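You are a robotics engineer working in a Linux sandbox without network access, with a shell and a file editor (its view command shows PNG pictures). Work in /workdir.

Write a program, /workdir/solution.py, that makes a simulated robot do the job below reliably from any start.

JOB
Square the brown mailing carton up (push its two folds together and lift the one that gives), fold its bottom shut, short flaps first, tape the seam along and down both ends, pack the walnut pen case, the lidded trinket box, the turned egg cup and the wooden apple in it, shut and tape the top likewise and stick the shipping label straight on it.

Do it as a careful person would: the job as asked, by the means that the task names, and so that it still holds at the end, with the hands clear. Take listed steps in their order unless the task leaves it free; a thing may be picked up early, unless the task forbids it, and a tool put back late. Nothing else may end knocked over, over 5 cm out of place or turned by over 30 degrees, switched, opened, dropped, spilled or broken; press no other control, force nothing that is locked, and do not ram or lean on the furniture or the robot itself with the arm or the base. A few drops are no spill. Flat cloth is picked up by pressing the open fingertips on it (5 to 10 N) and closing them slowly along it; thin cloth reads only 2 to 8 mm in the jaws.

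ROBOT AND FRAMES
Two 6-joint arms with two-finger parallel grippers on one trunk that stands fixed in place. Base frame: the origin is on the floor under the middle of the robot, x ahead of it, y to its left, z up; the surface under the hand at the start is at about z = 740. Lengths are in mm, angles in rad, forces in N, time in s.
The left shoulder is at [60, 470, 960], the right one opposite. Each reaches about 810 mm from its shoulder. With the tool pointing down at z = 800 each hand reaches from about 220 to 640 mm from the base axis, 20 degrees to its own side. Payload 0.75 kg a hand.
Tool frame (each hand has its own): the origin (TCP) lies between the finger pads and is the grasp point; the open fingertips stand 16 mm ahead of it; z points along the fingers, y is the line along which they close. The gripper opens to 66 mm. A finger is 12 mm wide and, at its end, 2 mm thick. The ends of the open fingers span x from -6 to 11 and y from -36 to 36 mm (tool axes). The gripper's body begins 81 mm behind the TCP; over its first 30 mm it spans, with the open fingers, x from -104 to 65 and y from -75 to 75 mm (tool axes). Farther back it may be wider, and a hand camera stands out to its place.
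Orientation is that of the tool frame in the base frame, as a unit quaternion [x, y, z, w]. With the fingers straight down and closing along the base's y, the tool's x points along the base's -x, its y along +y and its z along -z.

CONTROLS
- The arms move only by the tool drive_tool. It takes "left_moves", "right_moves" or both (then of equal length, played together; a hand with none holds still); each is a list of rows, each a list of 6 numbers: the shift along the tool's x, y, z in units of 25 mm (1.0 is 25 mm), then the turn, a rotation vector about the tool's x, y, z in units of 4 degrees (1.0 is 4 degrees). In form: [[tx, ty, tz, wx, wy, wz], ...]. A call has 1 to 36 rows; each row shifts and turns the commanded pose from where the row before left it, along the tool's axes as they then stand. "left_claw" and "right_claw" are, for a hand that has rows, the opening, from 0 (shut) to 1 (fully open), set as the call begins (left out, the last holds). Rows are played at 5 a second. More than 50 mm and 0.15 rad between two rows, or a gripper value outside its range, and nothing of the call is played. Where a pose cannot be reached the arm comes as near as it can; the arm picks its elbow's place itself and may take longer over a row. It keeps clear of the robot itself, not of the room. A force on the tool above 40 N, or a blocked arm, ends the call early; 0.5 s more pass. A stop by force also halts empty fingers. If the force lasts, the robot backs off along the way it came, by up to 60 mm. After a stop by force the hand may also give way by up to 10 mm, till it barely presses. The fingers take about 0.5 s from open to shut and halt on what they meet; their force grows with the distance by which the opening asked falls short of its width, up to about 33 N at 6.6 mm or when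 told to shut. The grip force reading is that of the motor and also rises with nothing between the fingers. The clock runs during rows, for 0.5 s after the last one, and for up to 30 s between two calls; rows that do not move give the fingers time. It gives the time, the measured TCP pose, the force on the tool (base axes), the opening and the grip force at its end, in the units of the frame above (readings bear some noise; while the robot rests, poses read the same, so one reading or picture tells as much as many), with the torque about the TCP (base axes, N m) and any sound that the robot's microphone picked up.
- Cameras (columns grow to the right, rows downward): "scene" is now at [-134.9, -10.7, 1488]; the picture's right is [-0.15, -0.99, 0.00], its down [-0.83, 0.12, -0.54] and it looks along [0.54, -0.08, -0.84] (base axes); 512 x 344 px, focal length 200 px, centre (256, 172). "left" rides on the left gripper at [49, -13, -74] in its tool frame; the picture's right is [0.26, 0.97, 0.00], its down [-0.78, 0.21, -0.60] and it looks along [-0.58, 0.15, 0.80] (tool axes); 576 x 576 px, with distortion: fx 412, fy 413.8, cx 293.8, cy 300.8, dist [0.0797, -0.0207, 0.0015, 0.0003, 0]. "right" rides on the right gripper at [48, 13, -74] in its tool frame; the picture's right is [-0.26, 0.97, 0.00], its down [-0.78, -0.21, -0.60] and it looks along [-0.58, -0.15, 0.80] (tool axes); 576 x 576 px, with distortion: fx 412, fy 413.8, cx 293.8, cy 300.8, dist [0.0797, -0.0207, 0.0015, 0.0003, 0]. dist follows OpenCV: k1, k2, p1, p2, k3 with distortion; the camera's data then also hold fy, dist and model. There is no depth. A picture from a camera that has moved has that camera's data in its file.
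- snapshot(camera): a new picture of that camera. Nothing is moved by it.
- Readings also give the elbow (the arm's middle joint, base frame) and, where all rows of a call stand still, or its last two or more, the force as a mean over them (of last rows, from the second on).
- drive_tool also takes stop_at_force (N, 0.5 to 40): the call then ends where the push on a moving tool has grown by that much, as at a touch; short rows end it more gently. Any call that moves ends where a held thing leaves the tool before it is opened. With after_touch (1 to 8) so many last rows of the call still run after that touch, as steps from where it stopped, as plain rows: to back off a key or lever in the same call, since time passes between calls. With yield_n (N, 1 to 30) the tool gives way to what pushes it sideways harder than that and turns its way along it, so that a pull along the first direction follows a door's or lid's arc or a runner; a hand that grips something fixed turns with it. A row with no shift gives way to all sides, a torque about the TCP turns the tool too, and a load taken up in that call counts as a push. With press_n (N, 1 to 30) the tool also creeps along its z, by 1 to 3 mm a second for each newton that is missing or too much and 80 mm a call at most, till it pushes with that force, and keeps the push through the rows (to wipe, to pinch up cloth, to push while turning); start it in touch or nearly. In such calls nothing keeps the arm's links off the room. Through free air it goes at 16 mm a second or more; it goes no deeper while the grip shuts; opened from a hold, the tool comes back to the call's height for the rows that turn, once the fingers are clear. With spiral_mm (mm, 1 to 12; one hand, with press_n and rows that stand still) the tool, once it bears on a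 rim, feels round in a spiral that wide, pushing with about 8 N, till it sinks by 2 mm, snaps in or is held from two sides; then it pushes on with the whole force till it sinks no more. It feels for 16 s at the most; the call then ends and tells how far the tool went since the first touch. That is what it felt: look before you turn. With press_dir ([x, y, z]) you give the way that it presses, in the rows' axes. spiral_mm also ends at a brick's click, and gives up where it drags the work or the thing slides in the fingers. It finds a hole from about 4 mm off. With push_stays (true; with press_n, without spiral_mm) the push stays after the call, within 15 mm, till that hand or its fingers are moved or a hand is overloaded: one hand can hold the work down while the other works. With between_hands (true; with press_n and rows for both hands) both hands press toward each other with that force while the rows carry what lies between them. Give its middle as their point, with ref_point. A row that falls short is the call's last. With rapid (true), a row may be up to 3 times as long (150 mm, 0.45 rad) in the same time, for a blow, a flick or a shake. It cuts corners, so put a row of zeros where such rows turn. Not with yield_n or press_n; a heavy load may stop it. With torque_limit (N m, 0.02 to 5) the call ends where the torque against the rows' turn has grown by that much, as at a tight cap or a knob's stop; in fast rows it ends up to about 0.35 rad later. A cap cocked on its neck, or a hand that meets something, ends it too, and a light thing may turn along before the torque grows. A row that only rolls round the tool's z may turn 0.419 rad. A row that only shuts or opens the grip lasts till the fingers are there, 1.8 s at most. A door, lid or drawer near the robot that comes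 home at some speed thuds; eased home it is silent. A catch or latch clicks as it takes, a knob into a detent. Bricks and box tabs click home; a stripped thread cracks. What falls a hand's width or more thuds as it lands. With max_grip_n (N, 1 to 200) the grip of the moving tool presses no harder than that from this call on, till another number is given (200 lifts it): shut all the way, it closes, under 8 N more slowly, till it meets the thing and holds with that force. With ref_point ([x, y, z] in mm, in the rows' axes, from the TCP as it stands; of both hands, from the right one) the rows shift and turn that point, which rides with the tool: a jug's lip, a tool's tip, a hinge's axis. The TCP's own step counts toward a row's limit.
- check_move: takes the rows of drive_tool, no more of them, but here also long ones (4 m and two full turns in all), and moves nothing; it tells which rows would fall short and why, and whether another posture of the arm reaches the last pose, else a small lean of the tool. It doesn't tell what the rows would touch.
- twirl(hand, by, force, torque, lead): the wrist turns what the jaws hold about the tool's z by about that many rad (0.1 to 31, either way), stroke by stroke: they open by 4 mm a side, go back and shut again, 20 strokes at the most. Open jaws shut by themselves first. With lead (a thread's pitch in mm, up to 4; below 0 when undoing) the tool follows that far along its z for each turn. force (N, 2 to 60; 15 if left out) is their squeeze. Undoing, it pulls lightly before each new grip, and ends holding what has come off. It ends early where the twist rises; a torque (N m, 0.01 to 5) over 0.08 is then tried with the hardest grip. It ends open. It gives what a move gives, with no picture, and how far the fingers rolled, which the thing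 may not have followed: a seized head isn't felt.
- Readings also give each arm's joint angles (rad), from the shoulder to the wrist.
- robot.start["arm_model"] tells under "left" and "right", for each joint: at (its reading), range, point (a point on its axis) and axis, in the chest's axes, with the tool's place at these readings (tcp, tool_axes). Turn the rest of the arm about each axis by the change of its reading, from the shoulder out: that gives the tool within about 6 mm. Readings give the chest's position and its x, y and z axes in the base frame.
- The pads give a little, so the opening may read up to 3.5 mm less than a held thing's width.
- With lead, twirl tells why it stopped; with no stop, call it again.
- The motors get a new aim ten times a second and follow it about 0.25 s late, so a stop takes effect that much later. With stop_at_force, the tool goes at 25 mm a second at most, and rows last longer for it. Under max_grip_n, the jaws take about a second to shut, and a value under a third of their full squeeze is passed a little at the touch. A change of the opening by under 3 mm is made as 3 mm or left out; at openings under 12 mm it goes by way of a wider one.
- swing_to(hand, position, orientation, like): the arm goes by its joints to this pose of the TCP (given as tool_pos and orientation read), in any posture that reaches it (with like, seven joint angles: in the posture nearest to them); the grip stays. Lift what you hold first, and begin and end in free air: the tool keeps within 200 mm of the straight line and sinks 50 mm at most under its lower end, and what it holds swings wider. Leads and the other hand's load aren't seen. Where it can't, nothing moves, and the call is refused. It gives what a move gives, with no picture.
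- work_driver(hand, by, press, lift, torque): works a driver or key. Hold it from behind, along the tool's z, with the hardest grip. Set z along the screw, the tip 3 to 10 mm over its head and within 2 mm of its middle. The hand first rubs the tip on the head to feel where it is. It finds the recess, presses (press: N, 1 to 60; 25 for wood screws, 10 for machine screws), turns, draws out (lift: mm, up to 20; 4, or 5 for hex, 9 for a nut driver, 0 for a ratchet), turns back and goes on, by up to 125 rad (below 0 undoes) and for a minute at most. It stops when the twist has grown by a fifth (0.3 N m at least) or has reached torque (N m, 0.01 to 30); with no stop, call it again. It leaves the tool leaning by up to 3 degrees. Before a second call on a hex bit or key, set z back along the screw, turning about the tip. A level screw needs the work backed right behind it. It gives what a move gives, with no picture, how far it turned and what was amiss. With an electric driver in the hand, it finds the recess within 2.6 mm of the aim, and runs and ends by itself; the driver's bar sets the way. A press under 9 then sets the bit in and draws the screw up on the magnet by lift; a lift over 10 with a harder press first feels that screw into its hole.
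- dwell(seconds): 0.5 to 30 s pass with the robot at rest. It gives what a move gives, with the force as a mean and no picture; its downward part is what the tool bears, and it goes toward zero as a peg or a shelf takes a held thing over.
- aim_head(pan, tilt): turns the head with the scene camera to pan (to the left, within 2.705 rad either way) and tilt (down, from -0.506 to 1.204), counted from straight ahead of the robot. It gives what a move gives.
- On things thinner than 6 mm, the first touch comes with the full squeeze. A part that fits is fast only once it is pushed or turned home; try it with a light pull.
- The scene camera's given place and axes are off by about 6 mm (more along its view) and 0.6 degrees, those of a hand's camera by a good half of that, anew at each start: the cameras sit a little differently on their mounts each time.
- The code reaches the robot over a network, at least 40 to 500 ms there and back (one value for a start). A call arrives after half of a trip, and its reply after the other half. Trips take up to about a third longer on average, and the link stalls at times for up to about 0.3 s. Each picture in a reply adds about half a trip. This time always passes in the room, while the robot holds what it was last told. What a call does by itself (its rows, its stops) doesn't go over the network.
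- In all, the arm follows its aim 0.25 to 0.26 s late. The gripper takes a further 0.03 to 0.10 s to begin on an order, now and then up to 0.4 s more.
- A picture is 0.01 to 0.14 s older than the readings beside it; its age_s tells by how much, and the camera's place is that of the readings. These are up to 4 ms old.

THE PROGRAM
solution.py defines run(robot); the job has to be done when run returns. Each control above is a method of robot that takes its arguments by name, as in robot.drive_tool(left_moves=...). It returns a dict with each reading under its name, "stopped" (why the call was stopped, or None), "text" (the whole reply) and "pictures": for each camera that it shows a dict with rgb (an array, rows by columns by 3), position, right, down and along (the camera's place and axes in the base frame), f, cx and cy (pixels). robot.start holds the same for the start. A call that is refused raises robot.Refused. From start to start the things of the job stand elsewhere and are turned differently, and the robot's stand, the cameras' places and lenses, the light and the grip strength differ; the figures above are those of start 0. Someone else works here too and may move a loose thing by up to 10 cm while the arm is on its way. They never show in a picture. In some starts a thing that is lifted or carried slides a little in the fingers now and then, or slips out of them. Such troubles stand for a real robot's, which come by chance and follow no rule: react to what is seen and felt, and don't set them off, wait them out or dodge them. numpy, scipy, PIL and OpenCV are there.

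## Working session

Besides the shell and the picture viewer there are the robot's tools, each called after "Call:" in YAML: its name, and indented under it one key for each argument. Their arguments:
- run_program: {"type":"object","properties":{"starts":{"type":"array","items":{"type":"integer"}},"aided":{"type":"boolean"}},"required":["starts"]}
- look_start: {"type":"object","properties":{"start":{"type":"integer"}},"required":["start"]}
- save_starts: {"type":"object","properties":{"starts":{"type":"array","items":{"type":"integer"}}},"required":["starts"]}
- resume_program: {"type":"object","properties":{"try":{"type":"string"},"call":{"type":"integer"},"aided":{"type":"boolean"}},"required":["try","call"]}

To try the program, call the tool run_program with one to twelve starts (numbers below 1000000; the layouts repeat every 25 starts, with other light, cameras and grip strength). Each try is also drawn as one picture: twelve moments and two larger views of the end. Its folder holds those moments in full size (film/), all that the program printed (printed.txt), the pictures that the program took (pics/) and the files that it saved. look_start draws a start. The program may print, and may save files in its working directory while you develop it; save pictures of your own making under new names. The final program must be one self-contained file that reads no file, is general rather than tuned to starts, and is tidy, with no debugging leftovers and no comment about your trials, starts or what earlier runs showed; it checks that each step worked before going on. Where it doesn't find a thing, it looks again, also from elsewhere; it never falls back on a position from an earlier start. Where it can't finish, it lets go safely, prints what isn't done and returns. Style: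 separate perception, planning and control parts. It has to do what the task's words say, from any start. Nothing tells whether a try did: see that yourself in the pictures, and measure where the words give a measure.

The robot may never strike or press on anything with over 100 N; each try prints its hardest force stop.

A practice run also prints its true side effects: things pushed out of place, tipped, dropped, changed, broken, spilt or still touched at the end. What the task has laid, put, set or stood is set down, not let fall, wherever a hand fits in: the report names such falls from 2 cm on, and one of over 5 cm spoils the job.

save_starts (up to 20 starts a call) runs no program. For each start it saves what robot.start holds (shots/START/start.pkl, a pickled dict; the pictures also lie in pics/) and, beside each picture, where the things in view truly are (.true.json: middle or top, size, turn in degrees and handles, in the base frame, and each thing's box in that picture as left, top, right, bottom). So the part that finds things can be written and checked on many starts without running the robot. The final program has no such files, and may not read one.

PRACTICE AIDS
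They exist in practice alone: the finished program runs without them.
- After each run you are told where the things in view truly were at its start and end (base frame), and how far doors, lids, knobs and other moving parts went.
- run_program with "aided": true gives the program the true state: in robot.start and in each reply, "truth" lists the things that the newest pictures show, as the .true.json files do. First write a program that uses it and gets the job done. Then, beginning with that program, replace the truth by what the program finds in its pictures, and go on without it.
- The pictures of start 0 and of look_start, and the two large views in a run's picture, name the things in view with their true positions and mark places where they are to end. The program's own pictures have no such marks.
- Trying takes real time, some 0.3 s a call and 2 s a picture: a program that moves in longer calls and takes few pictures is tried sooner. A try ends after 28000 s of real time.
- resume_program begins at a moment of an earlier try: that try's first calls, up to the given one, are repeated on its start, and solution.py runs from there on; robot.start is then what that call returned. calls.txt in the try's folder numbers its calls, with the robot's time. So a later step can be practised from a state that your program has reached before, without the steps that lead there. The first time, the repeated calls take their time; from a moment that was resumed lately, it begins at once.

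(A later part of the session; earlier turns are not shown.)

```bash
cd /workdir && cat src/50_control.py src/70_job.py
```

```text
# ======================================================================================
# Control
# ======================================================================================

MOST_GIVE = 6.6 * DEG    # with a joint much farther from its command, the robot takes the arm for blocked


class Hand:
    """What one arm has been told, and what it has read."""

    def __init__(self, name):
        self.name, self.arm = name, Arm(name)
        self.motor = self.read = self.force = self.gap = None
        self.sent = None             # the commanded pose, as the robot counts it
        self.goal = None             # the joint angles wanted, as motor readings
        self.sense = np.zeros(6)     # the way each joint moved last
        self.trim = np.zeros(6)      # correction learnt at the present goal
        self.bias = np.zeros(6)      # the part of such corrections that holds everywhere
        self.push = np.zeros(3)      # force that the tool is to exert
        self.point = np.zeros(3)     # where on the tool it does so
        self.load = None             # weight (N) of what it carries, and its place on the tool
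        self.held = None             # the name of the thing that it holds, and its pose on the tool

    @property
    def q(self):
        return self.goal + self.arm.offsets

    @property
    def aim(self):
        return self.arm.tool(self.q)

    @property
    def pose(self):
        return self.arm.tool(self.motor + self.arm.offsets)

    @property
    def carried(self):
        return THINGS[self.held[0]].blocks_at(self.held[1]) if self.held else []

    def balls(self, carried=()):
        return arm_balls(self.arm, self.motor + self.arm.offsets, hand_balls(self.gap, carried))

    def restart(self):
        """Takes the measured pose for the commanded one, as the robot does after a stop."""
        self.sent, self.goal = self.read, self.motor.copy()
        self.sense, self.trim, self.push = np.zeros(6), self.bias, np.zeros(3)

    @property
    def lag(self):
        return self.aim(self.point) - self.pose(self.point)

    def retreat(self, by, rise=0):
        """The pose that far back along the fingers and higher by rise, or as nearly so as the arm reaches."""
        poses = (self.aim.backed(back * by).shifted(up * by * Z)
                 for back, up in ((1, rise / by), (1, 0), (0.7, 0), (0.4, 0.4), (0, 0.7), (0.4, 0), (0, 0.3)))
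        return next((pose for pose in poses if self.arm.spare(self.arm.joints(pose, self.q)) > 0), self.aim)

    def lean_in(self, sideways, upright, press=None):
        """Adds the push that makes up for the tool's lag, up to the given forces. Along press,
        if that is given, the push is just that."""
        free = np.eye(3) if press is None else np.eye(3) - np.outer(unit(press), unit(press))
        values, ways = np.linalg.eigh(self.arm.stiffness(self.q, self.aim(self.point)))
        stiffness = ways * np.minimum(values, 0.8) @ ways.T
        push = free @ (self.push + 0.8 * stiffness @ free @ self.lag)
        push[:2] *= min(1, sideways / (np.linalg.norm(push[:2]) + 1e-9))
        push[2] = np.clip(push[2], -upright, upright)
        self.push = push if press is None else push + press

    def row(self, q, push=None):
        """The row that leads to true joint angles q, ahead of friction, push and load."""
        goal = q - self.arm.offsets
        step = goal - self.goal
        self.sense = np.clip(self.sense + step / (0.15 * DEG), -1, 1)
        self.trim = self.bias + (self.trim - self.bias) * np.exp(-np.abs(step) / (6 * DEG))
        self.goal, tool = goal, self.arm.tool(q)
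        if push is not None:
            self.push = np.array(push, float)
        torques = self.arm.torques(q, self.push, tool(self.point))
        if self.load is not None:
            torques += self.arm.torques(q, Z * self.load[0], tool(self.load[1]))
        ahead, give = self.trim - self.arm.friction_lag(q, self.sense), torques / JOINT_STIFFNESS
        share = np.min((MOST_GIVE - ahead * np.sign(give)) / np.maximum(np.abs(give), 1e-6))
        command = goal + ahead + min(share, 1) * give
        target = self.arm.tool(np.clip(command, *(JOINT_RANGE + [0.01, -0.01]).T))
        distance, angle = self.sent.apart(target)
        target = self.sent.toward(target, min(1, 49 / max(distance, 1e-6), 0.147 / max(angle, 1e-6)))
        change, self.sent = self.sent.inverse() @ target, target
        return [*map(float, change.p / 25), *map(float, turn_vector(change.R) / (4 * DEG))]


class Body:
    """Moves the arms along true poses. Raises Failed where the robot stops them."""

    def __init__(self, robot):
        self.robot, self.sounds = robot, ""
        self.hands = {name: Hand(name) for name in HANDS}
        self.left, self.right = self.hands["left"], self.hands["right"]
        self.take(robot.start)
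        for hand in self.hands.values():
            hand.restart()

    def take(self, reply):
        self.reply = reply
        self.sounds += reply.get("heard") or ""
        for name, hand in self.hands.items():
            hand.read = Pose(reply[f"{name}_tool_pos"],
                             Rotation.from_quat(reply[f"{name}_orientation"]).as_matrix())
            rough = np.delete(np.array(reply[f"{name}_joint angles"], float), 2)
            fine = hand.arm.joints(hand.read, rough)
            agree = fine is not None and np.max(np.abs(fine - rough)) < 0.008
            hand.motor = fine if agree else rough
            hand.force = np.array(reply[f"{name}_force"], float)
            hand.gap = reply[f"{name}_finger_gap"]

    def follow(self, paths, claws=None, pushes=None, **options):
        """Plays joint paths ({hand: one set of angles a row}) together. pushes gives, for a
        hand, the force to exert at each row."""
        count = max(len(path) for path in paths.values())
        for first in range(0, count, 36):
            call = dict(options)
            for hand, path in paths.items():
                force = (pushes or {}).get(hand, [None])
                call[f"{hand.name}_moves"] = [
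                    hand.row(path[min(k, len(path) - 1)], force[min(k, len(force) - 1)])
                    for k in range(first, min(first + 36, count))]
                if claws and hand in claws:
                    call[f"{hand.name}_claw"] = float(np.clip(claws[hand] / FULL_GAP, 0, 1))
            self.take(self.robot.drive_tool(**call))
            if self.reply["stopped"] or "out of reach" in self.reply["text"]:
                for hand in paths:
                    hand.restart()
                raise Failed(f"a move was stopped ({self.reply['stopped'] or 'out of reach'})")

    def travel(self, hand, corners, speed=170.0, gap=None):
        """Goes through sets of joint angles. Rows can't lead through a straight wrist, so that
        stretch is made by the joints."""
        legs = [[corners[0]]]
        for a, b in zip(corners, corners[1:]):
            if a[4] * b[4] < 0:
                before, after = np.clip((a[4] + np.sign(a[4]) * np.array([-0.2, 0.2])) / (a[4] - b[4]), 0, 1)
                legs[-1].append(a + (b - a) * before)
                legs.append([a + (b - a) * after])
            legs[-1].append(b)
        for leg in legs:
            if leg is not legs[0]:
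                self.swing(hand, leg[0])
            self.follow({hand: joint_path(hand.arm, leg, speed)}, None if gap is None else {hand: gap})

    def swing(self, hand, q):
        goal = q - hand.arm.offsets
        target = hand.arm.tool(goal)
        self.take(self.robot.swing_to(
            hand=hand.name, position=target.p.tolist(), like=np.insert(goal, 2, 0.0).tolist(),
            orientation=Rotation.from_matrix(target.R).as_quat().tolist()))
        sense = np.sign(goal - hand.goal)
        hand.restart()
        if self.reply["stopped"] or np.max(np.abs(hand.motor - goal)) > 0.2:
            raise Failed(f"the {hand.name} arm did not swing through")
        hand.sent, hand.goal, hand.sense = target, goal, sense

    def move(self, goals, speed=120.0, pushes=None, rows=1, **options):
        """Moves hands straight to poses ({hand: pose, or a list of poses}), together."""
        ways = {hand: [hand.aim] + (way if isinstance(way, list) else [way])
                for hand, way in goals.items()}
        paths = straight_paths({hand: (hand.arm, hand.q, way) for hand, way in ways.items()}, speed, rows)
        ramps = {hand: np.linspace(hand.push, force, len(paths[hand]) + 1)[1:]
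                 for hand, force in (pushes or {}).items()}
        self.follow(paths, pushes=ramps, **options)

    def press(self, pushes, rows=3):
        """Changes the forces that hands exert ({hand: force}) where they stand."""
        self.move({hand: hand.aim for hand in pushes}, pushes=pushes, rows=rows)

    def bear_down(self, hand, force):
        """Presses down with a hand that nearly touches, till it reads that much more force."""
        free = hand.force[2]
        for _ in range(7):
            missing = force - (hand.force[2] - free)
            if missing < 0.25 * force:
                return
            self.press({hand: hand.push - missing * Z})
        raise Failed("the fingers find nothing to press on")

    def trace(self, goals, step=9.0, most=(12, 12), extra=1, gaps=None, press=None, astray=np.inf):
        """As move, but step by step, pushing as hard as it takes to stay on the way, within
        most (sideways and upright, N), and with the force press if that is given. extra more
        steps are spent at the end. gaps gives a hand's openings along the way. It gives up where
        a hand lags by more than astray."""
        ways = {hand: (hand.arm, hand.q, [hand.aim] + (way if isinstance(way, list) else [way]))
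                for hand, way in goals.items()}
        paths = straight_paths(ways, step / (2 * ROW_TIME), spin=0.06)
        count = len(next(iter(paths.values())))
        for k in range(0, count + 2 * extra, 2):
            for hand in goals:
                hand.lean_in(*most, press)
            claws = {hand: np.interp((k + 2) / count, np.linspace(0, 1, len(each)), each)
                     for hand, each in (gaps or {}).items()}
            self.follow({hand: path[k:k + 2] or path[-1:] for hand, path in paths.items()}, claws)
            if any(np.linalg.norm(hand.lag * [0.6, 0.6, 1]) > astray for hand in goals):
                raise Failed("a hand is held up")

    def settle(self, *hands, within=1.2):
        """Corrects the command until the free-moving hands read where they should be."""
        for attempt in range(4):
            if attempt > 1 and any(np.linalg.norm(hand.lag) > 9 for hand in hands):
                raise Failed("a hand is held up")
            off = [hand for hand in hands if np.any(np.array(hand.pose.apart(hand.aim))
                                                    > [within, 0.6 * within * DEG])]
            if not off:
                break
            for hand in off:
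                miss = hand.goal - hand.motor
                clear = np.abs(miss) > 0.08 * DEG
                gain = np.where(miss * hand.sense < 0, 0.4, 0.8) * clear    # less where a joint turns back
                hand.sense = np.where(clear, np.sign(miss), hand.sense)
                hand.trim = np.clip(hand.trim + gain * miss, -3 * DEG, 3 * DEG)
            self.follow({hand: [hand.q] for hand in off})
        for hand in hands:
            hand.bias = np.clip(0.8 * hand.bias + 0.2 * hand.trim, -1.5 * DEG, 1.5 * DEG)

    def arrive(self, hand, pose, speed):
        """Moves a hand the last stretch to pose, on which its fingers are to meet nothing."""
        self.move({hand: pose}, speed)
        if hand.lag @ pose.R[:, 2] > 8:
            raise Failed("the fingers have met something")
        self.settle(hand)

    def claw(self, gap, *hands):
        self.follow({hand: [hand.q] * 4 for hand in hands}, dict.fromkeys(hands, gap))

    def wait(self, seconds):
        self.take(self.robot.dwell(seconds=seconds))

    def aim_head(self, pan, tilt):
        self.take(self.robot.aim_head(pan=pan, tilt=tilt))


class Eyes:
    """Takes pictures, corrected for what is known of each camera, with the robot masked out."""

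    def __init__(self, body):
        self.body, self.gains, self.head_error = body, {}, Pose()

    def view(self, hand=None):
        """A view from a hand's camera, or from the head's."""
        name = hand.name if hand else "scene"
        picture = self.body.robot.snapshot(camera=name)["pictures"][name]
        view = View(picture, hand and hand.name, hand and hand.motor.copy(), self.gains.get(name, 1.0))
        if hand:
            motor = hand.arm.joints(view.pose @ CAMERA_MOUNT[name].inverse(), hand.motor)
            if motor is not None and np.max(np.abs(motor - hand.motor)) < 0.03:
                view.motor = motor
            view.pose = camera_pose(hand.arm, view.motor)
            view.hide_fingers(view.pose @ hand.arm.mount.inverse(), hand.gap)
        else:
            view.pose = view.pose @ self.head_error
        for other in self.body.hands.values():
            if other is not hand:
                view.hide(other.balls())
        return view


# ======================================================================================
# The job: its steps
# ======================================================================================


class Job:
    def __init__(self, robot):
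        self.cell = Cell(robot)

    def steps(self):
        cell = self.cell
        return [("look round", self.look_round),
                ("make room", self.make_room),
                ("square the carton up", self.square_up),
                ("stand it bottom up", lambda: stand_up(cell)),
                ("fold the bottom shut", lambda: fold_flaps(cell)),
                ("tape the bottom", self.tape),
                ("tip the carton over", lambda: tip_over(cell)),
                ("stand it upright", lambda: stand_up(cell)),
                ("spread the flaps", lambda: spread_flaps(cell)),
                *[(f"pack the {name}", lambda name=name: pack(cell, name)) for name in ITEMS],
                ("raise the flaps", lambda: raise_flaps(cell)),
                ("fold the top shut", lambda: fold_flaps(cell)),
                ("tape the top", lambda: self.tape(cell.gun_home)),
                ("take the label", lambda: take_label(cell)),
                ("stick it on", lambda: stick_label(cell)),
                ("press it down", lambda: smooth_label(cell))]

    def look_round(self):
        cell = self.cell
        cell.calibrate()
        cell.seek(LAID_OUT)
        cell.fixtures, cell.gun_home = STAND + [backdrop(cell.things)], cell.things["tape gun"]

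    def make_room(self):
        """Puts aside what stands in the way, slides the carton to where both hands reach it, and
        fetches the items that would be out of reach behind it."""
        cell, unfetched = self.cell, list(ITEMS)
        for _ in range(8):
            track_lean(cell)
            cell.seek(LAID_OUT)
            places, room, loose = plan_workplace(cell.left.arm, cell.right.arm, cell.fixtures, cell.table, cell.things,
                                                 cell.carton.place)
            loose += [name for name in ITEMS if name not in loose and intrudes(gun_room(cell), name, cell.things[name])]
            clear(cell, room, loose)
            for place in places:
                slide(cell, place)
            if not places and not loose:
                far = [name for name in unfetched if not cell.planner(ITEMS).packs_from(name, cell.things[name])]
                if not far:
                    return
                unfetched.remove(far[0])
                fetch(cell, far[0], lambda: good_spots(cell, far[0], room), ALL_GRIPS)
        raise Failed("the table doesn't come clear")

    def square_up(self):
        """Opens the flat carton out and folds it so far over that it springs back to square."""
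        cell = self.cell
        lean, fold_to = track_lean(cell), 142
        for _ in range(3):
            if lean < 85:
                if lean < 50 and not self.attempt("reach the folds", lambda: cell.planner().squaring(cell.carton.place, lean)):
                    self.make_room()
                open_out(cell)
                overfold(cell, fold_to)
                lean = track_lean(cell)
                fold_to = min(fold_to + (91 - lean) * (lean > 60), 158)
        if abs(lean - 90) > 10:
            raise Failed("the carton doesn't come square")

    def tape(self, home=None):
        cell = self.cell
        hold_shut(cell)
        cell.seek(["tape gun"])
        pose = take_gun(cell)
        whole = TapeRun(cell).lay()
        cell.park(cell.left)
        lay_gun(cell, home or pose)
        if not whole:
            raise Failed("the tape has torn")
        check_tape(cell)

    def recover(self):
        """Lets go of everything and takes the hands out of the way. False if they don't come free."""
        cell = self.cell
        for hand in (cell.right, cell.left):
            for act in (lambda: release(cell, hand), lambda: cell.park(hand), lambda: cell.body.swing(hand, hand.q)):
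                for _ in range(2):
                    if self.attempt("let go", act):
                        break
        return all(hand.held is None or hand.held[0] == "peeled label" for hand in (cell.left, cell.right))

    def attempt(self, what, act):
        try:
            act()
            return True
        except Exception as trouble:    # whatever it is, the hands have to be brought to safety
            print(f"Trouble with the step '{what}': {trouble}.")
            return False

    def do(self, what, step):
        """Tries a step up to six times. False if it can't be done."""
        for _ in range(6):
            if self.attempt(what, step):
                return True
            if not self.recover():
                break
        return False


def run(robot):
    job = Job(robot)
    steps = job.steps()
    for index, (what, step) in enumerate(steps):
        if not job.do(what, step):
            print("Not done: " + ", ".join(what for what, _ in steps[index:]) + ".")
            return
    print("The carton is packed, taped and labelled.")
```

```bash
cd /workdir && cat src/60_cell.py src/62_handling.py
```

```text
# ======================================================================================
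# The job: keeping track of the scene and getting about in it
# ======================================================================================


class Cell:
    """The robot, and what it knows of the table and the things on it."""

    def __init__(self, robot):
        self.body = Body(robot)
        self.eyes = Eyes(self.body)
        self.left, self.right = self.body.left, self.body.right
        self.fixtures, self.table, self.gun_home = STAND + [UNSEEN], None, None
        self.things, self.packed = {}, {}        # poses on the table, and in the carton's frame
        self.carton = self.label = None          # label: its pose once it is on the carton

    def planner(self, without=()):
        return Planner(self.left.arm, self.right.arm, self.fixtures + blocks_of(self.things, without))

    def carton_blocks(self, carton=None):
        """The carton's blocks, and those of what is in it."""
        carton = carton or self.carton
        if carton is None:
            return []
        return carton.blocks() + [part.placed(carton.pose) for part in blocks_of(self.packed)]

    # ---- getting about

    def other(self, hand):
        return self.left if hand is self.right else self.right

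    def go(self, hand, q, gap=None):
        """Takes a hand to joint angles q, clear of everything, and opens it to gap."""
        room = Room([TABLE_TOP] + self.fixtures + blocks_of(self.things) + self.carton_blocks(),
                    self.other(hand).balls(self.other(hand).carried))
        balls = hand_balls(hand.gap if gap is None else gap, hand.carried)
        self.body.travel(hand, plan_route(hand.arm, balls, hand.q, q, room, hand.held), gap=gap)

    def begin(self, way):
        """Takes a hand to the start of its way, and returns that hand."""
        hand = self.body.hands[way.arm.name]
        self.go(hand, way.start, None if hand.held else way.gap)
        self.body.settle(hand, within=3)
        return hand

    def alone(self, way):
        """As begin, with the other hand out of the way."""
        self.park(self.other(self.body.hands[way.arm.name]))
        return self.begin(way)

    def free_hands(self):
        return [hand for hand in (self.left, self.right) if not hand.held and not hand.push.any()]

    def parked(self):
        return [hand for hand in (self.left, self.right) if np.abs(hand.q - PARKED[hand.name]).max() < 0.2]

    def park(self, *hands):
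        """Takes the given hands, or both, out of the way, unless they hold or press something."""
        for hand in hands or (self.left, self.right):
            if hand in self.free_hands() and hand not in self.parked():
                self.go(hand, PARKED[hand.name])
                if hand.gap < 45:
                    self.body.claw(FULL_GAP, hand)

    # ---- seeing

    def calibrate(self):
        """Finds the flat carton and measures the cameras and the arms against it."""
        body, eyes, arms = self.body, self.eyes, {name: hand.arm for name, hand in self.body.hands.items()}
        body.follow({hand: joint_path(hand.arm, [hand.q, PARKED[name]]) for name, hand in body.hands.items()},
                    dict.fromkeys(body.hands.values(), FULL_GAP))
        for pan, tilt in ((-0.25, 0.9), (-0.6, 0.9), (0.2, 0.9)):
            body.aim_head(pan, tilt)
            flat = find_on_table(eyes.view(), {"card": list(FLAT_BOXES)}, np.pi, facing=-SQUARE)
            if flat:
                break
        else:
            raise Failed("the flat carton isn't to be seen")
        outlines, fingertips = [], []
        for name, hand in body.hands.items():
            views, hand.arm.errors = [], np.zeros(12)
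            for q in in_turn(hand.q, calibration_postures(hand.arm, flat(FLAT_MIDDLE))):
                self.go(hand, q)
                views.append(eyes.view(hand))
            self.park(hand)
            eyes.gains[name] = colour_gains(views, flat)
            for view in views:
                view.balance(eyes.gains[name])
            outlines += filter(None, [lock_on(view, flat(FLAT_BOXES)) for view in views])
            fingertips.append(Fingertips(views))
        if min(sum(outline.view.hand == name for outline in outlines) for name in HANDS) < 4:
            raise Failed("the hands' cameras don't show the flat carton well")
        flat, misses = calibrate(arms, outlines, fingertips, flat)
        if max(misses[:len(outlines)]) > 2.5:
            raise Failed("the pictures of the flat carton don't agree")
        body.aim_head(-0.25, 0.9)
        eyes.head_error = Pose()
        head = eyes.view()
        eyes.gains["scene"] = colour_gains([head], flat)
        head.balance(eyes.gains["scene"])
        eyes.head_error = head_error(head, flat)
        self.carton, self.table = lying_carton(flat, FLAT_LEAN), find_table(head)

    def solids(self, without=()):
        """What may hide a thing or be taken for it: the carton and the other things."""
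        carton = [] if self.carton is None or "carton" in without else list(self.carton.boxes())
        held = {hand.held[0]: hand.pose @ hand.held[1] for hand in (self.left, self.right) if hand.held}
        return carton + [points for name, pose in {**self.things, **held}.items() if name not in without
                         for solids in placed_looks(THINGS[name].looks, pose).values() for points in solids]

    def sight(self, name, view, anywhere=False):
        """Notes where the view shows a thing, near its known place or anywhere. False if nowhere."""
        thing = THINGS[name]
        pose = find_on_table(view, thing.looks, thing.symmetry, None if anywhere else self.things[name],
                             self.solids([name]))
        if pose:
            self.things[name] = pose
        return bool(pose)

    def look_at(self, hands, target, distance, directions):
        """A view of target from the camera of one of the hands, or None if none gets there."""
        way = self.planner().viewing([hand.arm for hand in hands], target, distance, directions, self.carton_blocks())
        return way and self.eyes.view(self.alone(way))

    def seek(self, names):
        """Finds things with the head's camera, and failing that with those of the hands."""
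        head = self.eyes.view()
        missing = [name for name in list(names) if not (name in self.things and self.sight(name, head))]
        if missing:
            self.park()
            head = self.eyes.view()
            missing = [name for name in missing if not self.sight(name, head, True)]
        known = [self.things[name].p + step for name in missing if name in self.things
                 for step in 90 * np.array([0 * X, Y, -Y, -X, X])]
        for spot in known + [on_table(x, y).p for x in (600, 440, 300) for y in (100, -80, -260, -440, -620)]:
            if missing and cv2.pointPolygonTest(self.table, tuple(spot[:2]), True) > -60:
                directions = [Z + 0.3 * unit((spot - self.carton.pose.p) * [1, 1, 0]), Z, Z - 0.4 * X, Z - X]
                view = self.look_at(self.free_hands(), spot, 380, directions)
                missing = [name for name in missing if not (view and self.sight(name, view, True))]
        if missing:
            raise Failed(f"the {missing[0]} isn't to be seen")

    def approach(self, name, plan):
        """Takes a hand to the start of the first of the ways that plan() gives for a thing, and
        plans anew by what its camera shows there, or on the way. Returns the hand and the ways, or None."""
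        sure = False
        for _ in range(5):
            ways = plan()
            if not ways:
                return None
            first, before = ways[0], self.things[name]
            if not (sure or faces(first, before(THINGS[name].skin))):
                directions = [Z + k * unit(first.arm.shoulder - before.p) for k in (0.5, 1, 2, 4)]
                first = self.planner().viewing([first.arm], before.p, 270, directions, self.carton_blocks()) or first
            hand = self.alone(first)
            if sure:
                return hand, ways
            sure = self.sight(name, self.eyes.view(hand)) and self.things[name].apart(before)[0] < 18
            if not sure:
                self.park(hand)
                self.seek([name])
        raise Failed(f"the {name} isn't where it seems to be")

    def close_in(self, hand, name, pose, near):
        """Brings a hand's fingers round a thing. From near before it, it looks whether that is still there."""
        before = self.things[name]
        self.body.move({hand: pose.backed(near)})
        self.body.settle(hand)
        view = self.eyes.view(hand)
        if (np.any(np.array(self.things[name].apart(before)) > [7, 7 * DEG]) if self.sight(name, view)
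                else is_gone(view, placed_looks(THINGS[name].looks, before))):
            raise Failed(f"the {name} has been moved")
        self.things[name] = before
        self.body.arrive(hand, pose, 45)

    def has_slid(self, hand, by):
        """Whether what a hand holds is seen to have shifted by that much anywhere; that is noted."""
        name, before = hand.held
        views = [self.eyes.view(each) for each in (None, self.other(hand))]
        now = fit_held(views, THINGS[name].looks, hand.pose, before, self.solids([name])) or before
        slid = np.abs(now(THINGS[name].skin) - before(THINGS[name].skin)).max() > by
        if slid:
            hand.held = name, now
        return slid

    def track(self, *hands, flaps=(), slack=16.0, shapes=()):
        """Notes where the head, the parked hands and the given ones see the carton, and the angles of the given
        flaps. It is looked for within slack of where it should be, then farther off and in other shapes."""
        views = [self.eyes.view(hand) for hand in (None, *hands, *self.parked())]
        others = self.solids(["carton"])
        carton = fit_carton(views, self.carton, others, flaps, slack)
        if carton is None:
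            guess = find_carton(views[0], [self.carton, *shapes], others)
            carton = guess and fit_carton(views, guess, others, flaps, slack)
        if carton is None:
            raise Failed("the carton isn't as it should be")
        self.carton = carton
        return carton


# ======================================================================================
# The job: handling the loose things
# ======================================================================================


def grip_on(cell, hand, name, pose):
    """Shuts a hand on a thing that stands at pose, and checks by the fingers' gap that it has it."""
    cell.body.claw(0, hand)
    if not -7 < hand.gap - THINGS[name].width < 4:
        raise Failed(f"the fingers missed the {name}")
    hand.held = (name, hand.aim.inverse() @ pose)
    del cell.things[name]


def let_go(cell, hand, gap, pose):
    """Opens a hand, which leaves the thing that it held at pose."""
    name = hand.held[0]
    if hand.gap < THINGS[name].width - 12:
        raise Failed(f"the {name} has slipped out")
    cell.body.claw(gap, hand)
    hand.held = hand.load = None
    cell.things[name] = pose


def item_ways(cell, name, goals, tilts, rise=20, without=()):
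    carton = cell.carton
    if carton.flaps[0, 0] < -45 * DEG:    # spread flaps give way
        carton = carton.folded(1.2 * SPREAD)
    return cell.planner([name, *without]).moving(THINGS[name], cell.things[name], goals,
                                                 cell.carton_blocks(carton), tilts, rise)


def move_item(cell, name, goals, tilts, rise=20):
    """Sets an item at the best of goals(), which gives (cost, pose) pairs, and returns its pose
    there. None if no hand can do that."""
    body, ready = cell.body, cell.approach(name, lambda: item_ways(cell, name, goals(), tilts, rise))
    if not ready:
        return None
    hand, (take, put) = ready
    cell.close_in(hand, name, take[1], 45)
    grip_on(cell, hand, name, take.detail)
    body.move({hand: take[2]}, 80)
    put_down(cell, put)
    return put.detail


def put_down(cell, way):
    body, hand = cell.body, cell.begin(way)
    body.move({hand: way[1]}, 80)
    body.settle(hand)
    body.move({hand: way[2].shifted(0.5 * Z)}, 30)
    let_go(cell, hand, way.gap, way.detail)
    body.move({hand: way[3]}, 80)


def rake(cell, name):
    """Swings an item that is too far to be gripped nearer."""
    body = cell.body
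    ready = cell.approach(name, lambda: cell.planner([name]).raking(THINGS[name], cell.things[name], cell.carton_blocks()))
    if not ready:
        return
    hand, (way,) = ready
    body.move({hand: way[1]}, 50)
    body.settle(hand)
    body.trace({hand: way[2:-1]}, 14, (6, 8))
    cell.things[name] = way.detail[-1]
    body.move({hand: way[-1]}, 60, pushes={hand: 0 * Z})


def take_gun(cell):
    """Lifts the tape gun with the right hand, and returns the pose in which it lay."""
    body, hand = cell.body, cell.right
    _, (way,) = cell.approach("tape gun", lambda: [cell.planner(["tape gun"]).taking_gun(cell.things["tape gun"])])
    pose = cell.things["tape gun"]
    cell.close_in(hand, "tape gun", way[1], 45)
    grip_on(cell, hand, "tape gun", way.detail)
    hand.load = (5.0, hand.held[1]([25, 0, 29]))
    body.move({hand: way[2:]}, 60)
    return pose


def lay_gun(cell, pose):
    body, hand = cell.body, cell.right
    for look in (True, False):
        way = cell.planner().taking_gun(pose, hand.held[1].inverse())
        cell.go(hand, hand.arm.joints(way[-1], way.start))
        body.settle(hand)
        if not (look and cell.has_slid(hand, 8)):
            break
    body.move({hand: way[-2:1:-1]}, 60)
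    hand.load = (2.0, hand.load[1])
    body.move({hand: way[1]}, 40)
    hand.load = None
    body.press({hand: 0 * Z}, 2)
    let_go(cell, hand, way.gap, way.detail)
    body.move({hand: way[0]})


def release(cell, hand):
    """Frees a hand from whatever it was doing: it sets down what it holds, opens and draws back.
    Only the label, which can't be put back, is kept."""
    body = cell.body
    hand.point = np.zeros(3)
    if hand in cell.parked():
        return
    body.press({hand: 0 * Z}, 2)
    if hand.held and hand.gap < THINGS[hand.held[0]].width - 12:
        name, held = hand.held
        cell.things[name] = on_table(*(hand.pose @ held).p[:2], (hand.pose @ held).yaw)
        hand.held = hand.load = None
    if not hand.held:
        body.claw(max(hand.gap, 24) if hand.gap > 0.5 else 0, hand)
    if not hand.held or hand.held[0] == "peeled label":
        body.move({hand: hand.retreat(60, 25)}, 60)
    elif hand.held[0] == "tape gun":
        lay_gun(cell, cell.gun_home)
    else:
        name, held = hand.held
        spots = spots_for(cell, name, now=hand.aim @ held)
        way = cell.planner().putting(hand.arm, THINGS[name], held.inverse(), spots, cell.carton_blocks())
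        if not way:
            raise Failed(f"there is no place to set the {name} down")
        put_down(cell, way)


def gun_room(cell):
    """The room that it takes to lift the gun where it lies."""
    way = cell.planner(["tape gun", *ITEMS]).taking_gun(cell.things["tape gun"])
    return swept_room([way], [part for pose in way[1:] for part in GUN.blocks_at(pose @ GUN_GRIP.inverse())])


def spots_for(cell, name, keep_free=None, count=400, now=None):
    """Free places for a thing that stands on the table, or else is at the pose now."""
    rooms = [Room(blocks_of(cell.things, [name]) + cell.carton_blocks() + cell.fixtures), keep_free,
             name in ITEMS and gun_room(cell)]
    return free_spots(name, now or cell.things[name], cell.table, list(filter(None, rooms)), count)


def good_spots(cell, name, keep_free):
    """The free places from which an item can be packed later on."""
    planner = cell.planner(ITEMS)
    return [(cost, spot) for cost, spot in spots_for(cell, name, keep_free, 30) if planner.packs_from(name, spot, 0)]


def put_aside(cell, name, keep_free):
    """Moves a thing out of the room that is to be kept free. False if that can't be done now."""
    if name in ITEMS:
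        return any(move_item(cell, name, lambda: spots(cell, name, keep_free), ALL_GRIPS) for spots in (good_spots, spots_for))
    for _, spot in spots_for(cell, name, keep_free):
        try:
            cell.planner([name]).taking_gun(spot)
        except Failed:
            continue
        take_gun(cell)
        lay_gun(cell, spot)
        return True
    return False


def clear(cell, keep_free, names):
    """Puts the named things aside, and with them the items that hem them in."""
    names = sorted(names, key=lambda name: -np.ptp(THINGS[name].skin[:, 0]))    # the big ones first
    hemming = [name for name in ITEMS if name in cell.things and name not in names
               and any(cell.things[name].apart(cell.things[other])[0] < 120 for other in names)]
    while names:
        moved = next((name for name in names + hemming if put_aside(cell, name, keep_free)), None)
        if moved is None:
            raise Failed(f"there is no way to put the {names[0]} aside")
        (names if moved in names else hemming).remove(moved)


def fetch(cell, name, goals, tilts, rise=20):
    """As move_item, but if need be the item is first brought to a handier place, and other items
    are cleared out of its way."""
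    thing, shoulder = THINGS[name], cell.right.arm.shoulder

    def handier():
        now = cell.things[name].p
        return [(cost, spot) for cost, spot in spots_for(cell, name) if np.linalg.norm(spot.p - now) > 30
                and np.linalg.norm(spot.p - shoulder) < max(np.linalg.norm(now - shoulder) - 25, 560)]

    for _ in range(6):
        cell.park()
        cell.track()
        cell.seek([each for each in ITEMS if each in cell.things])
        pose = move_item(cell, name, goals, tilts, rise)
        if pose:
            return pose
        if move_item(cell, name, handier, ALL_GRIPS):
            continue
        ways, passed = item_ways(cell, name, handier(), ALL_GRIPS, without=ITEMS), [cell.things[name]]
        if not ways and thing.symmetry:
            ways = cell.planner(ITEMS).raking(thing, cell.things[name], cell.carton_blocks())
            passed = ways and ways[0].detail
        if not ways:
            return None
        keep_free = swept_room(ways[:1], [part for each in passed for part in thing.blocks_at(each)])
        others = [each for each in ITEMS if each in cell.things and each != name
                  and intrudes(keep_free, each, cell.things[each])]
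        if others:
            clear(cell, keep_free, others)
        elif thing.symmetry:
            rake(cell, name)
    return None


def pack(cell, name):
    """Puts an item in its place in the carton."""
    if not fetch(cell, name, lambda: slot(cell.carton, name), UPRIGHT_GRIPS, 100):
        raise Failed(f"the {name} can't be brought to the carton")
    cell.packed[name] = cell.carton.pose.inverse() @ cell.things.pop(name)
```

```bash
cd /workdir && cat src/10_geometry.py src/25_things.py src/42_routes.py
```

```text
"""Sets up a flat mailing carton, packs it, tapes it and labels it with two light arms.

Parts, in this order: geometry, arm model, perception, planning, control, the job.
Lengths are in mm and angles in rad unless a name says degrees.
"""
import itertools

import cv2
import numpy as np
from scipy.spatial.distance import cdist
from scipy.spatial.transform import Rotation

# ======================================================================================
# Geometry
# ======================================================================================

X, Y, Z = np.eye(3)
TABLE = 740.0
DEG = np.pi / 180


class Failed(Exception):
    """A step could not be done, or its check did not pass."""


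def unit(v):
    v = np.asarray(v, float)
    return v / np.linalg.norm(v)


def rx(a):
    c, s = np.cos(a), np.sin(a)
    return np.array([[1, 0, 0], [0, c, -s], [0, s, c]])


def ry(a):
    c, s = np.cos(a), np.sin(a)
    return np.array([[c, 0, s], [0, 1, 0], [-s, 0, c]])


def rz(a):
    c, s = np.cos(a), np.sin(a)
    return np.array([[c, -s, 0], [s, c, 0], [0, 0, 1]])


def turn(vector):
    return cv2.Rodrigues(np.asarray(vector, float))[0]


def turn_vector(matrix):
    return Rotation.from_matrix(matrix).as_rotvec()


def wrap(angle, period=2 * np.pi):
    return (angle + period / 2) % period - period / 2


def axes(z, x):
    """The rotation whose z axis is z and whose x axis is as near to x as can be."""
    z = unit(z)
    x = unit(x - z * np.dot(x, z))
    return np.column_stack([x, np.cross(z, x), z])


class Pose:
    """A place p and a rotation R. pose @ other chains poses, pose(points) maps points."""

    def __init__(self, p=(0, 0, 0), R=np.eye(3)):
        self.p = np.array(p, float)
        self.R = np.array(R, float)

    def __matmul__(self, other):
        return Pose(self.p + self.R @ other.p, self.R @ other.R)

    def __call__(self, points):
        return np.asarray(points, float) @ self.R.T + self.p

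    def inverse(self):
        return Pose(-self.R.T @ self.p, self.R.T)

    def shifted(self, shift):
        return Pose(self.p + shift, self.R)

    def backed(self, distance):
        """The pose drawn back along its own z axis."""
        return self.shifted(-distance * self.R[:, 2])

    def turned(self, vector, about):
        R = turn(vector)
        return Pose(about + R @ (self.p - about), R @ self.R)

    def toward(self, other, share):
        return Pose(self.p + (other.p - self.p) * share,
                    self.R @ turn(turn_vector(self.R.T @ other.R) * share))

    def apart(self, other):
        """Distance and angle to another pose."""
        cosine = (np.sum(self.R * other.R) - 1) / 2
        return np.linalg.norm(other.p - self.p), np.arccos(np.clip(cosine, -1, 1))

    @property
    def yaw(self):
        return np.arctan2(self.R[1, 0], self.R[0, 0])


def on_table(x, y, yaw=0.0):
    return Pose([x, y, TABLE], rz(yaw))


CORNER_SIGNS = np.array(list(itertools.product((-1.0, 1.0), repeat=3)))
BOX_EDGES = [(i, j) for i in range(8) for j in range(i + 1, 8) if i ^ j in (1, 2, 4)]


def box_corners(pose, size):
    return pose(CORNER_SIGNS * np.asarray(size) / 2)


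# ======================================================================================
# Models of the things
# ======================================================================================

LONG, SHORT, HEIGHT, FLAP, CARD = 210.0, 140.0, 101.0, 71.0, 3.4
SQUARE = np.pi / 2


class Block:
    """A box-shaped solid: its middle's pose, its size and the radius of its upright edges."""

    def __init__(self, pose, size, rounding=0.0):
        self.pose, self.size, self.rounding = pose, np.array(size, float), rounding

    @property
    def corners(self):
        return box_corners(self.pose, self.size)

    @property
    def skin(self):
        """Points all round its sides."""
        half = self.size / 2
        angles = np.linspace(0, 2 * np.pi, 13)[:-1]
        core = np.array([[x, y] for x in np.linspace(-1, 1, 7) for y in np.linspace(-1, 1, 7)
                         if max(abs(x), abs(y)) == 1]) * (half[:2] - self.rounding)
        ring = self.rounding * np.column_stack([np.cos(angles), np.sin(angles)])
        rim = np.unique(np.round((core[:, None] + ring).reshape(-1, 2)), axis=0)
        return self.pose([[x, y, z] for x, y in rim for z in (-half[2], 0, half[2])])

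    def placed(self, pose):
        return Block(pose @ self.pose, self.size, self.rounding)


def block(low, high, rounding=0.0):
    low, high = np.array(low, float), np.array(high, float)
    return Block(Pose((low + high) / 2), high - low, rounding)


class Carton:
    """The carton. Its frame lies in the tube's middle, x along the long walls and z toward the
    end that is worked on. Walls 0 to 3 face -y, +x, +y and -x. lean is the short walls' angle
    to x; flaps holds the inward angles of the four flaps at the +z end, then at the other."""

    def __init__(self, pose, lean=SQUARE, flaps=None):
        self.pose, self.lean = pose, lean
        self.flaps = np.zeros((2, 4)) if flaps is None else np.array(flaps, float)

    def placed(self, pose):
        return Carton(pose, self.lean, self.flaps)

    def wall(self, k):
        """The middle of a wall's inner face: x along the wall, y into the carton."""
        middle = (X * LONG / 2 if k % 2 else -rz(self.lean)[:, 0] * SHORT / 2) * (1 if k < 2 else -1)
        return self.pose @ Pose(middle, rz((self.lean if k % 2 else 0) + np.pi * (k // 2)))

    def hinge(self, k, end=0):
        """The middle of a flap's crease: x along it, y into the carton, z out of the tube."""
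        return (self.wall(k) @ Pose(R=ry(np.pi * end))
                @ Pose([0, -CARD / 2, HEIGHT / 2 - 3.6 * (k % 2)]))

    def flap(self, k, end=0, angle=None):
        """As hinge, but with z along the flap."""
        return self.hinge(k, end) @ Pose(R=rx(-(self.flaps[end, k] if angle is None else angle)))

    def blocks(self, without=()):
        """The walls and flaps, without the given flaps of the end that is worked on."""
        parts = []
        for k, width in enumerate((LONG, SHORT) * 2):
            tall = HEIGHT / 2 - 3.6 * (k % 2)
            wall = block([-width / 2 - 1, -CARD, -tall], [width / 2 + 1, 0, tall])
            sheet = block([2.5 - width / 2, -CARD / 2, 0], [width / 2 - 2.5, CARD / 2, FLAP + 0.3])
            parts.append(wall.placed(self.wall(k)))
            parts += [sheet.placed(self.flap(k, end)) for end in (0, 1) if end or k not in without]
        return parts

    def boxes(self, without=()):
        return np.array([part.corners for part in self.blocks(without)])

    def resting(self):
        """The carton moved up or down onto the table."""
        low = self.boxes(without=range(4))[..., 2].min()
        return self.placed(self.pose.shifted(Z * (TABLE - low)))

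    def folded(self, degrees):
        """The carton with the flaps of the end that is worked on at these angles."""
        return Carton(self.pose, self.lean, [np.ones(4) * degrees * DEG, self.flaps[1]])

    @property
    def place(self):
        """Where a lying carton lies, as lying_carton takes it."""
        return on_table(*self.wall(0).p[:2], self.pose.yaw)

    def over(self):
        """The same carton, with the other end as the one that is worked on."""
        return Carton(self.pose @ Pose(R=rx(np.pi)), np.pi - self.lean, self.flaps[::-1, [2, 1, 0, 3]])


def lying_carton(place, lean):
    """The carton on its front wall, with the bottom as the end that is worked on. place lies
    under that wall's middle, with x from the left fold to the right one and y to the top."""
    middle = [np.cos(lean) * SHORT / 2, 0, np.sin(lean) * SHORT / 2 + CARD]
    return Carton(place @ Pose(middle, rx(np.pi / 2)), lean)


FLAT_LEAN = 2 * DEG
FLAT_BOXES = lying_carton(Pose(), FLAT_LEAN).boxes()
FLAT_MIDDLE = np.array([SHORT / 2, 0, 5])
LID, FLOOR, END = HEIGHT / 2 + CARD / 2, 1.5 * CARD - HEIGHT / 2, LONG / 2 + CARD    # of the shut carton


def lathe(profile, x=0.0, y=0.0):
    """Points on a round solid, from (radius, height) pairs."""
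    angles = np.arange(36) * np.pi / 18
    return np.array([[x + r * np.cos(a), y + r * np.sin(a), z] for r, z in profile for a in angles])


class Thing:
    """A loose thing, in a frame that lies on the table under its middle: the blocks that it
    fills, and what it looks like as {colour: convex solids}. symmetry is the least turn that
    leaves it the same (0 if round). It is gripped along its y, where it is width wide, at
    height hold and depth behind the fingertips."""

    def __init__(self, blocks, looks, symmetry=0.0, width=0.0, hold=0.0, depth=0.0):
        self.blocks, self.looks, self.symmetry = blocks, looks, symmetry
        self.width, self.hold, self.depth = width, hold, depth
        self.skin = np.concatenate([part.skin for part in blocks])

    def blocks_at(self, pose):
        return [part.placed(pose) for part in self.blocks]


def round_item(width, height, colour, profiles, hold, depth):
    return Thing([block([-width / 2, -width / 2, 0], [width / 2, width / 2, height], width / 2)],
                 {colour: [lathe(profile) for profile in profiles]}, 0.0, width, hold, depth)


def blocks_of(things, without=()):
    """The blocks of things ({name: pose})."""
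    return [part for name, pose in things.items() if name not in without for part in THINGS[name].blocks_at(pose)]


PEN_CASE = block([-72, -20, 0], [72, 20, 26])
LABEL, FEEDER_TOP = block([-50, -30, -0.2], [50, 30, 0]), 75.0
HANDLE = block([-153, -27, 15], [-24, -6, 43])
ROLLER, ROLLER_RADIUS = np.array([141.5, -50.7, 29.0]), 12.0
ROLL, ROLL_RADIUS = np.array([36, 9.5, 29.0]), 54.0
THINGS = {
    "tape gun": Thing([block([-154, -28, 13], [-20, -5, 45]), block([-19, -46, 0], [91, 64, 56], 54),
                       block([60, -63, 0], [154, -20, 56])],
                      {"red": [HANDLE.corners, lathe([(37, 53)], 36, 9.5)],
                       "tape": [lathe([(54, 5), (54, 53)], 36, 9.5)]}, 2 * np.pi, 21),
    "label": Thing([block([-27, -61, 0], [94, 61, FEEDER_TOP]), LABEL.placed(Pose(Z * FEEDER_TOP))],
                   {"white": [LABEL.corners + Z * FEEDER_TOP]}, 2 * np.pi),
    "peeled label": Thing([block([-50, -32, -24], [54, 32, 10])], {"white": [LABEL.corners]}, 2 * np.pi),
    "trinket box": round_item(52, 43, "purple", [[(25, 0), (26, 27), (23, 34), (4, 43)]], 22, 9),
    "apple": round_item(54, 41, "orange", [[(13, 0), (23, 7), (27, 19), (24, 31), (15, 38)]], 19, 8),
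    "pen case": Thing([PEN_CASE], {"walnut": [PEN_CASE.corners]}, np.pi, 40, 19, 8),
    "egg cup": round_item(44, 42, "pale", [[(19, 0), (19, 4), (8, 14)], [(8, 12), (18, 24), (22, 42)]], 39, 13)}
ITEMS = ("pen case", "trinket box", "egg cup", "apple")
LAID_OUT = ("tape gun", "label", "trinket box", "apple", "pen case", "egg cup")
GUN = THINGS["tape gun"]

TABLE_TOP = block([-400, -1500, 600], [1500, 1500, TABLE])
STAND = [block([-400, -800, 770], [198, 800, 838]),      # what the robot keeps out of: its platform and shoulders
         *[block([60 - r, y - r, 826], [60 + r, y + r, top], 85) for y in (-470, 470) for r, top in ((115, 920), (85, 1000))]]
UNSEEN = block([0, -900, TABLE], [900, 900, 850])        # what things may fill till they are found


def backdrop(things):
    """The room behind the farthest of the things, where the board with the instructions leans."""
    front = max([600.0] + [part.corners[:, 0].max() for part in blocks_of(things)]) + 35
    return block([0, -900, 0], [400, 900, 330]).placed(Pose([front, 0, TABLE], ry(20 * DEG)))
# ======================================================================================
# Planning: keeping clear
# ======================================================================================

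# Balls (x, y, z, radius) that cover a finger, counted from its inner face, and the gripper's body.
FINGER_BALLS = np.array([[3.8, 2, 11, 5], [4, 4, 2, 9], [4, 7, -12, 13], [-7, 12, -28, 13],
                         [11, 12, -28, 13], [-15, 16, -45, 15], [15, 16, -45, 15],
                         [-8, 16, -68, 16], [8, 16, -68, 16]])
BODY_BALLS = np.array([[x, y, -92, 18] for x in (-20, 12) for y in (-62, -31, 0, 31, 62)]
                      + [[x, y, -122, 25] for x in (-81, -53) for y in (-10, 10)]
                      + [[54, -10, -86, 19], [54, 10, -86, 19], [-10, 0, -122, 33],
                         [0, 0, -165, 38], [0, 0, -200, 40]])
FINGERS = 2 * len(FINGER_BALLS)


def balls_in(part):
    """Balls that cover a block."""
    radius = max(part.size.min() * 0.62, 14.0)
    counts = np.ceil(part.size / (1.62 * radius)).astype(int)
    grid = itertools.product(*[((np.arange(n) + 0.5) / n - 0.5) * s for n, s in zip(counts, part.size)])
    centres = part.pose(list(grid))
    return np.column_stack([centres, np.full(len(centres), radius)])


def hand_balls(gap, carried=()):
    """The gripper, and the blocks that it carries, as balls in the tool's frame."""
    finger = FINGER_BALLS + [0, gap / 2, 0, 0]
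    return np.concatenate([finger, finger * [1, -1, 1, 1], BODY_BALLS, *map(balls_in, carried)])


def arm_balls(arm, q, balls):
    """The hand's balls and the links' in the room."""
    tool, points, _ = arm.chain(q)
    links = np.r_[np.linspace(points[0], points[2], 6)[3:], np.linspace(points[2], points[3], 8)[1:-1]]
    return np.r_[np.column_stack([tool(balls[:, :3]), balls[:, 3]]),
                 np.column_stack([links, np.full(len(links), 34.0)])]


def dots(places):
    """Places as balls without a radius."""
    return np.pad(places, ((0, 0), (0, 1)))


def ball_gap(some, others):
    return np.min(cdist(some[:, :3], others[:, :3]) - some[:, 3:] - others[:, 3])


class Room:
    """What has to be kept clear of: blocks, and the balls of an arm."""

    def __init__(self, blocks, other=None):
        self.centres = np.array([part.pose.p for part in blocks])
        self.turns = np.array([part.pose.R for part in blocks])
        self.halves = np.array([part.size / 2 for part in blocks])
        self.rounding = np.array([[part.rounding] for part in blocks])
        self.other = other

    def clearance(self, balls):
        local = (balls[None, :, :3] - self.centres[:, None]) @ self.turns
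        beyond = np.abs(local) - self.halves[:, None]
        x, y, z = beyond[..., 0] + self.rounding, beyond[..., 1] + self.rounding, beyond[..., 2]
        side = np.hypot(np.maximum(x, 0), np.maximum(y, 0)) + np.minimum(np.maximum(x, y), 0) - self.rounding
        distance = np.hypot(np.maximum(side, 0), np.maximum(z, 0)) + np.minimum(np.maximum(side, z), 0)
        least = np.min(distance - balls[:, 3])
        if self.other is not None:
            least = min(least, ball_gap(balls, self.other) - 10)
        return least


def plan_route(arm, balls, start, goal, room, held=None, margin=22.0):
    """Sets of joint angles from start to goal between which the arm keeps clear. An item that it holds
    (name, pose on the tool) is kept upright; the gun on edge, as it would twist in the fingers if flat."""
    reach = np.array([600, 600, 450, 250, 250, 150.0])

    def clearance(q):
        leeway = 0.0
        if held and held[0] != "peeled label":
            upright = arm.tool(q).R[2] @ held[1].R[:, 2]
            leeway = 0.55 - abs(upright) if held[0] == "tape gun" else upright - np.cos(35 * DEG)
        return min(room.clearance(arm_balls(arm, q, balls)), margin + 150 * leeway)

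    def length(corners):
        return sum(np.linalg.norm((b - a) * reach) for a, b in zip(corners, corners[1:]))

    ends = [(q, clearance(q) - 2) for q in (start, goal)]

    def free(a, b):
        count = int(length([a, b]) / 14) + 2
        for k in sorted(range(1, count + 1), key=lambda k: (k < count, -(k & -k))):
            q = a + (b - a) * k / count
            if clearance(q) < min(margin, *[room + 0.1 * length([q, end]) for end, room in ends]):
                return False
        return True

    def ways_out(q):
        tool = arm.tool(q)
        for back, up in ((0, 0), (50, 0), (0, 70), (60, 60), (0, 150), (120, 0), (50, 170), (30, 260)):
            out = arm.joints(tool.backed(back).shifted(Z * up), q)
            if back + up == 0:
                yield [q]
            elif arm.spare(out) > 0 and out[4] * np.sign(q[4]) > 0.2 and free(q, out):
                yield [q, out]

    def shortened(corners):
        kept = [0]
        while kept[-1] < len(corners) - 1:
            kept.append(next(k for k in range(len(corners) - 1, 0, -1)
                             if k == kept[-1] + 1 or free(corners[kept[-1]], corners[k])))
        return [corners[k] for k in kept]

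    if free(start, goal):
        return [start, goal]
    trees = [list(ways_out(start)), list(ways_out(goal))]
    for first, last in sorted(itertools.product(*trees), key=lambda pair: length(pair[0] + pair[1][::-1])):
        if free(first[-1], last[-1]):
            return first + last[::-1]

    # Trees of ways grow from both ends, toward postures chosen by chance, till they meet.
    rng, found = np.random.default_rng(0), []
    for attempt in range(4000):
        tree, opposite = trees if attempt % 2 else trees[::-1]
        spread = np.array([0.5, 0.5, 0.5, 0.9, 0.7, 1.0]) * min(0.5 + attempt / 800, 1.5)
        target = start + (goal - start) * rng.uniform() + spread * rng.normal(size=6) - [0, 0.3, 0, 0, 0, 0]
        branch = min(tree, key=lambda way: length([way[-1], target]))
        q = branch[-1] + (target - branch[-1]) * min(1, rng.uniform(60, 400) / length([branch[-1], target]))
        if arm.spare(q) > 0.02 and abs(q[4]) > 0.25 and free(branch[-1], q):
            tree.append(branch + [q])
            mate = min(opposite, key=lambda way: length([way[-1], q]))
            if free(q, mate[-1]):
                found.append(shortened((tree[-1] + mate[::-1])[::1 if attempt % 2 else -1]))
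        if len(found) >= 5 or found and attempt > 600:
            return min(found, key=length)
    raise Failed(f"the {arm.name} arm finds no clear way to {np.round(arm.tool(goal).p)}")


class Way:
    """Poses that an arm's tool is to pass with the fingers gap apart. start holds the joint
    angles for the first one. room is the least distance (mm) on the way from an obstacle, from
    the end of the arm's reach, or between the gripper's body and the table."""

    def __init__(self, arm, poses, gap, balls, room, cost=0.0, detail=None):
        self.arm, self.poses, self.gap, self.cost, self.detail = arm, poses, gap, cost, detail
        self.start, self.room, self.balls, chosen = None, -1000.0, [], None
        first = arm.joints(poses[0])
        for penalty in () if first is None else (0, 12):
            path = [other_wrist(first) if penalty else first]
            while len(path) < len(poses) and path[-1] is not None:
                path.append(arm.joints(poses[len(path)], path[-1]))
            if path[-1] is None:
                return
            if len(path) < 2 or np.abs(np.diff(path, axis=0)).max() < 1.3:
                spare = min(200 * min(min(arm.spare(q), abs(q[4]) - 0.15) for q in path), 60)
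                if min(spare, 25) - penalty > min(self.room, 25):
                    chosen, self.start, self.room = path, path[0], spare
            if self.room > 13:
                break
        if self.room > 0:
            self.balls = [arm_balls(arm, q, balls) for q in chosen]
            body = np.concatenate([each[FINGERS:FINGERS + len(BODY_BALLS)] for each in self.balls])
            self.room = min(self.room, room.clearance(np.concatenate(self.balls)),
                            np.min(body[:, 2] - body[:, 3]) - TABLE)

    def __getitem__(self, index):
        return self.poses[index]

    @property
    def merit(self):
        """A measure by which to compare ways; those with the wrist bent backward lose a little."""
        return min(self.room, 15) - self.cost - 4 * (self.start[4] < 0)


def best_way(arm, options, gap, room, carried=(), enough=25.0):
    """Of options (cost, poses, detail), the way with the most room for its cost, or None."""
    best, top, balls = None, -np.inf, hand_balls(gap, carried)
    for cost, poses, detail in options:
        if enough - cost > top:
            way = Way(arm, poses, gap, balls, room, cost, detail)
            if way.room > 0 and min(way.room, enough) - cost > top:
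                best, top = way, min(way.room, enough) - cost
    return best
```

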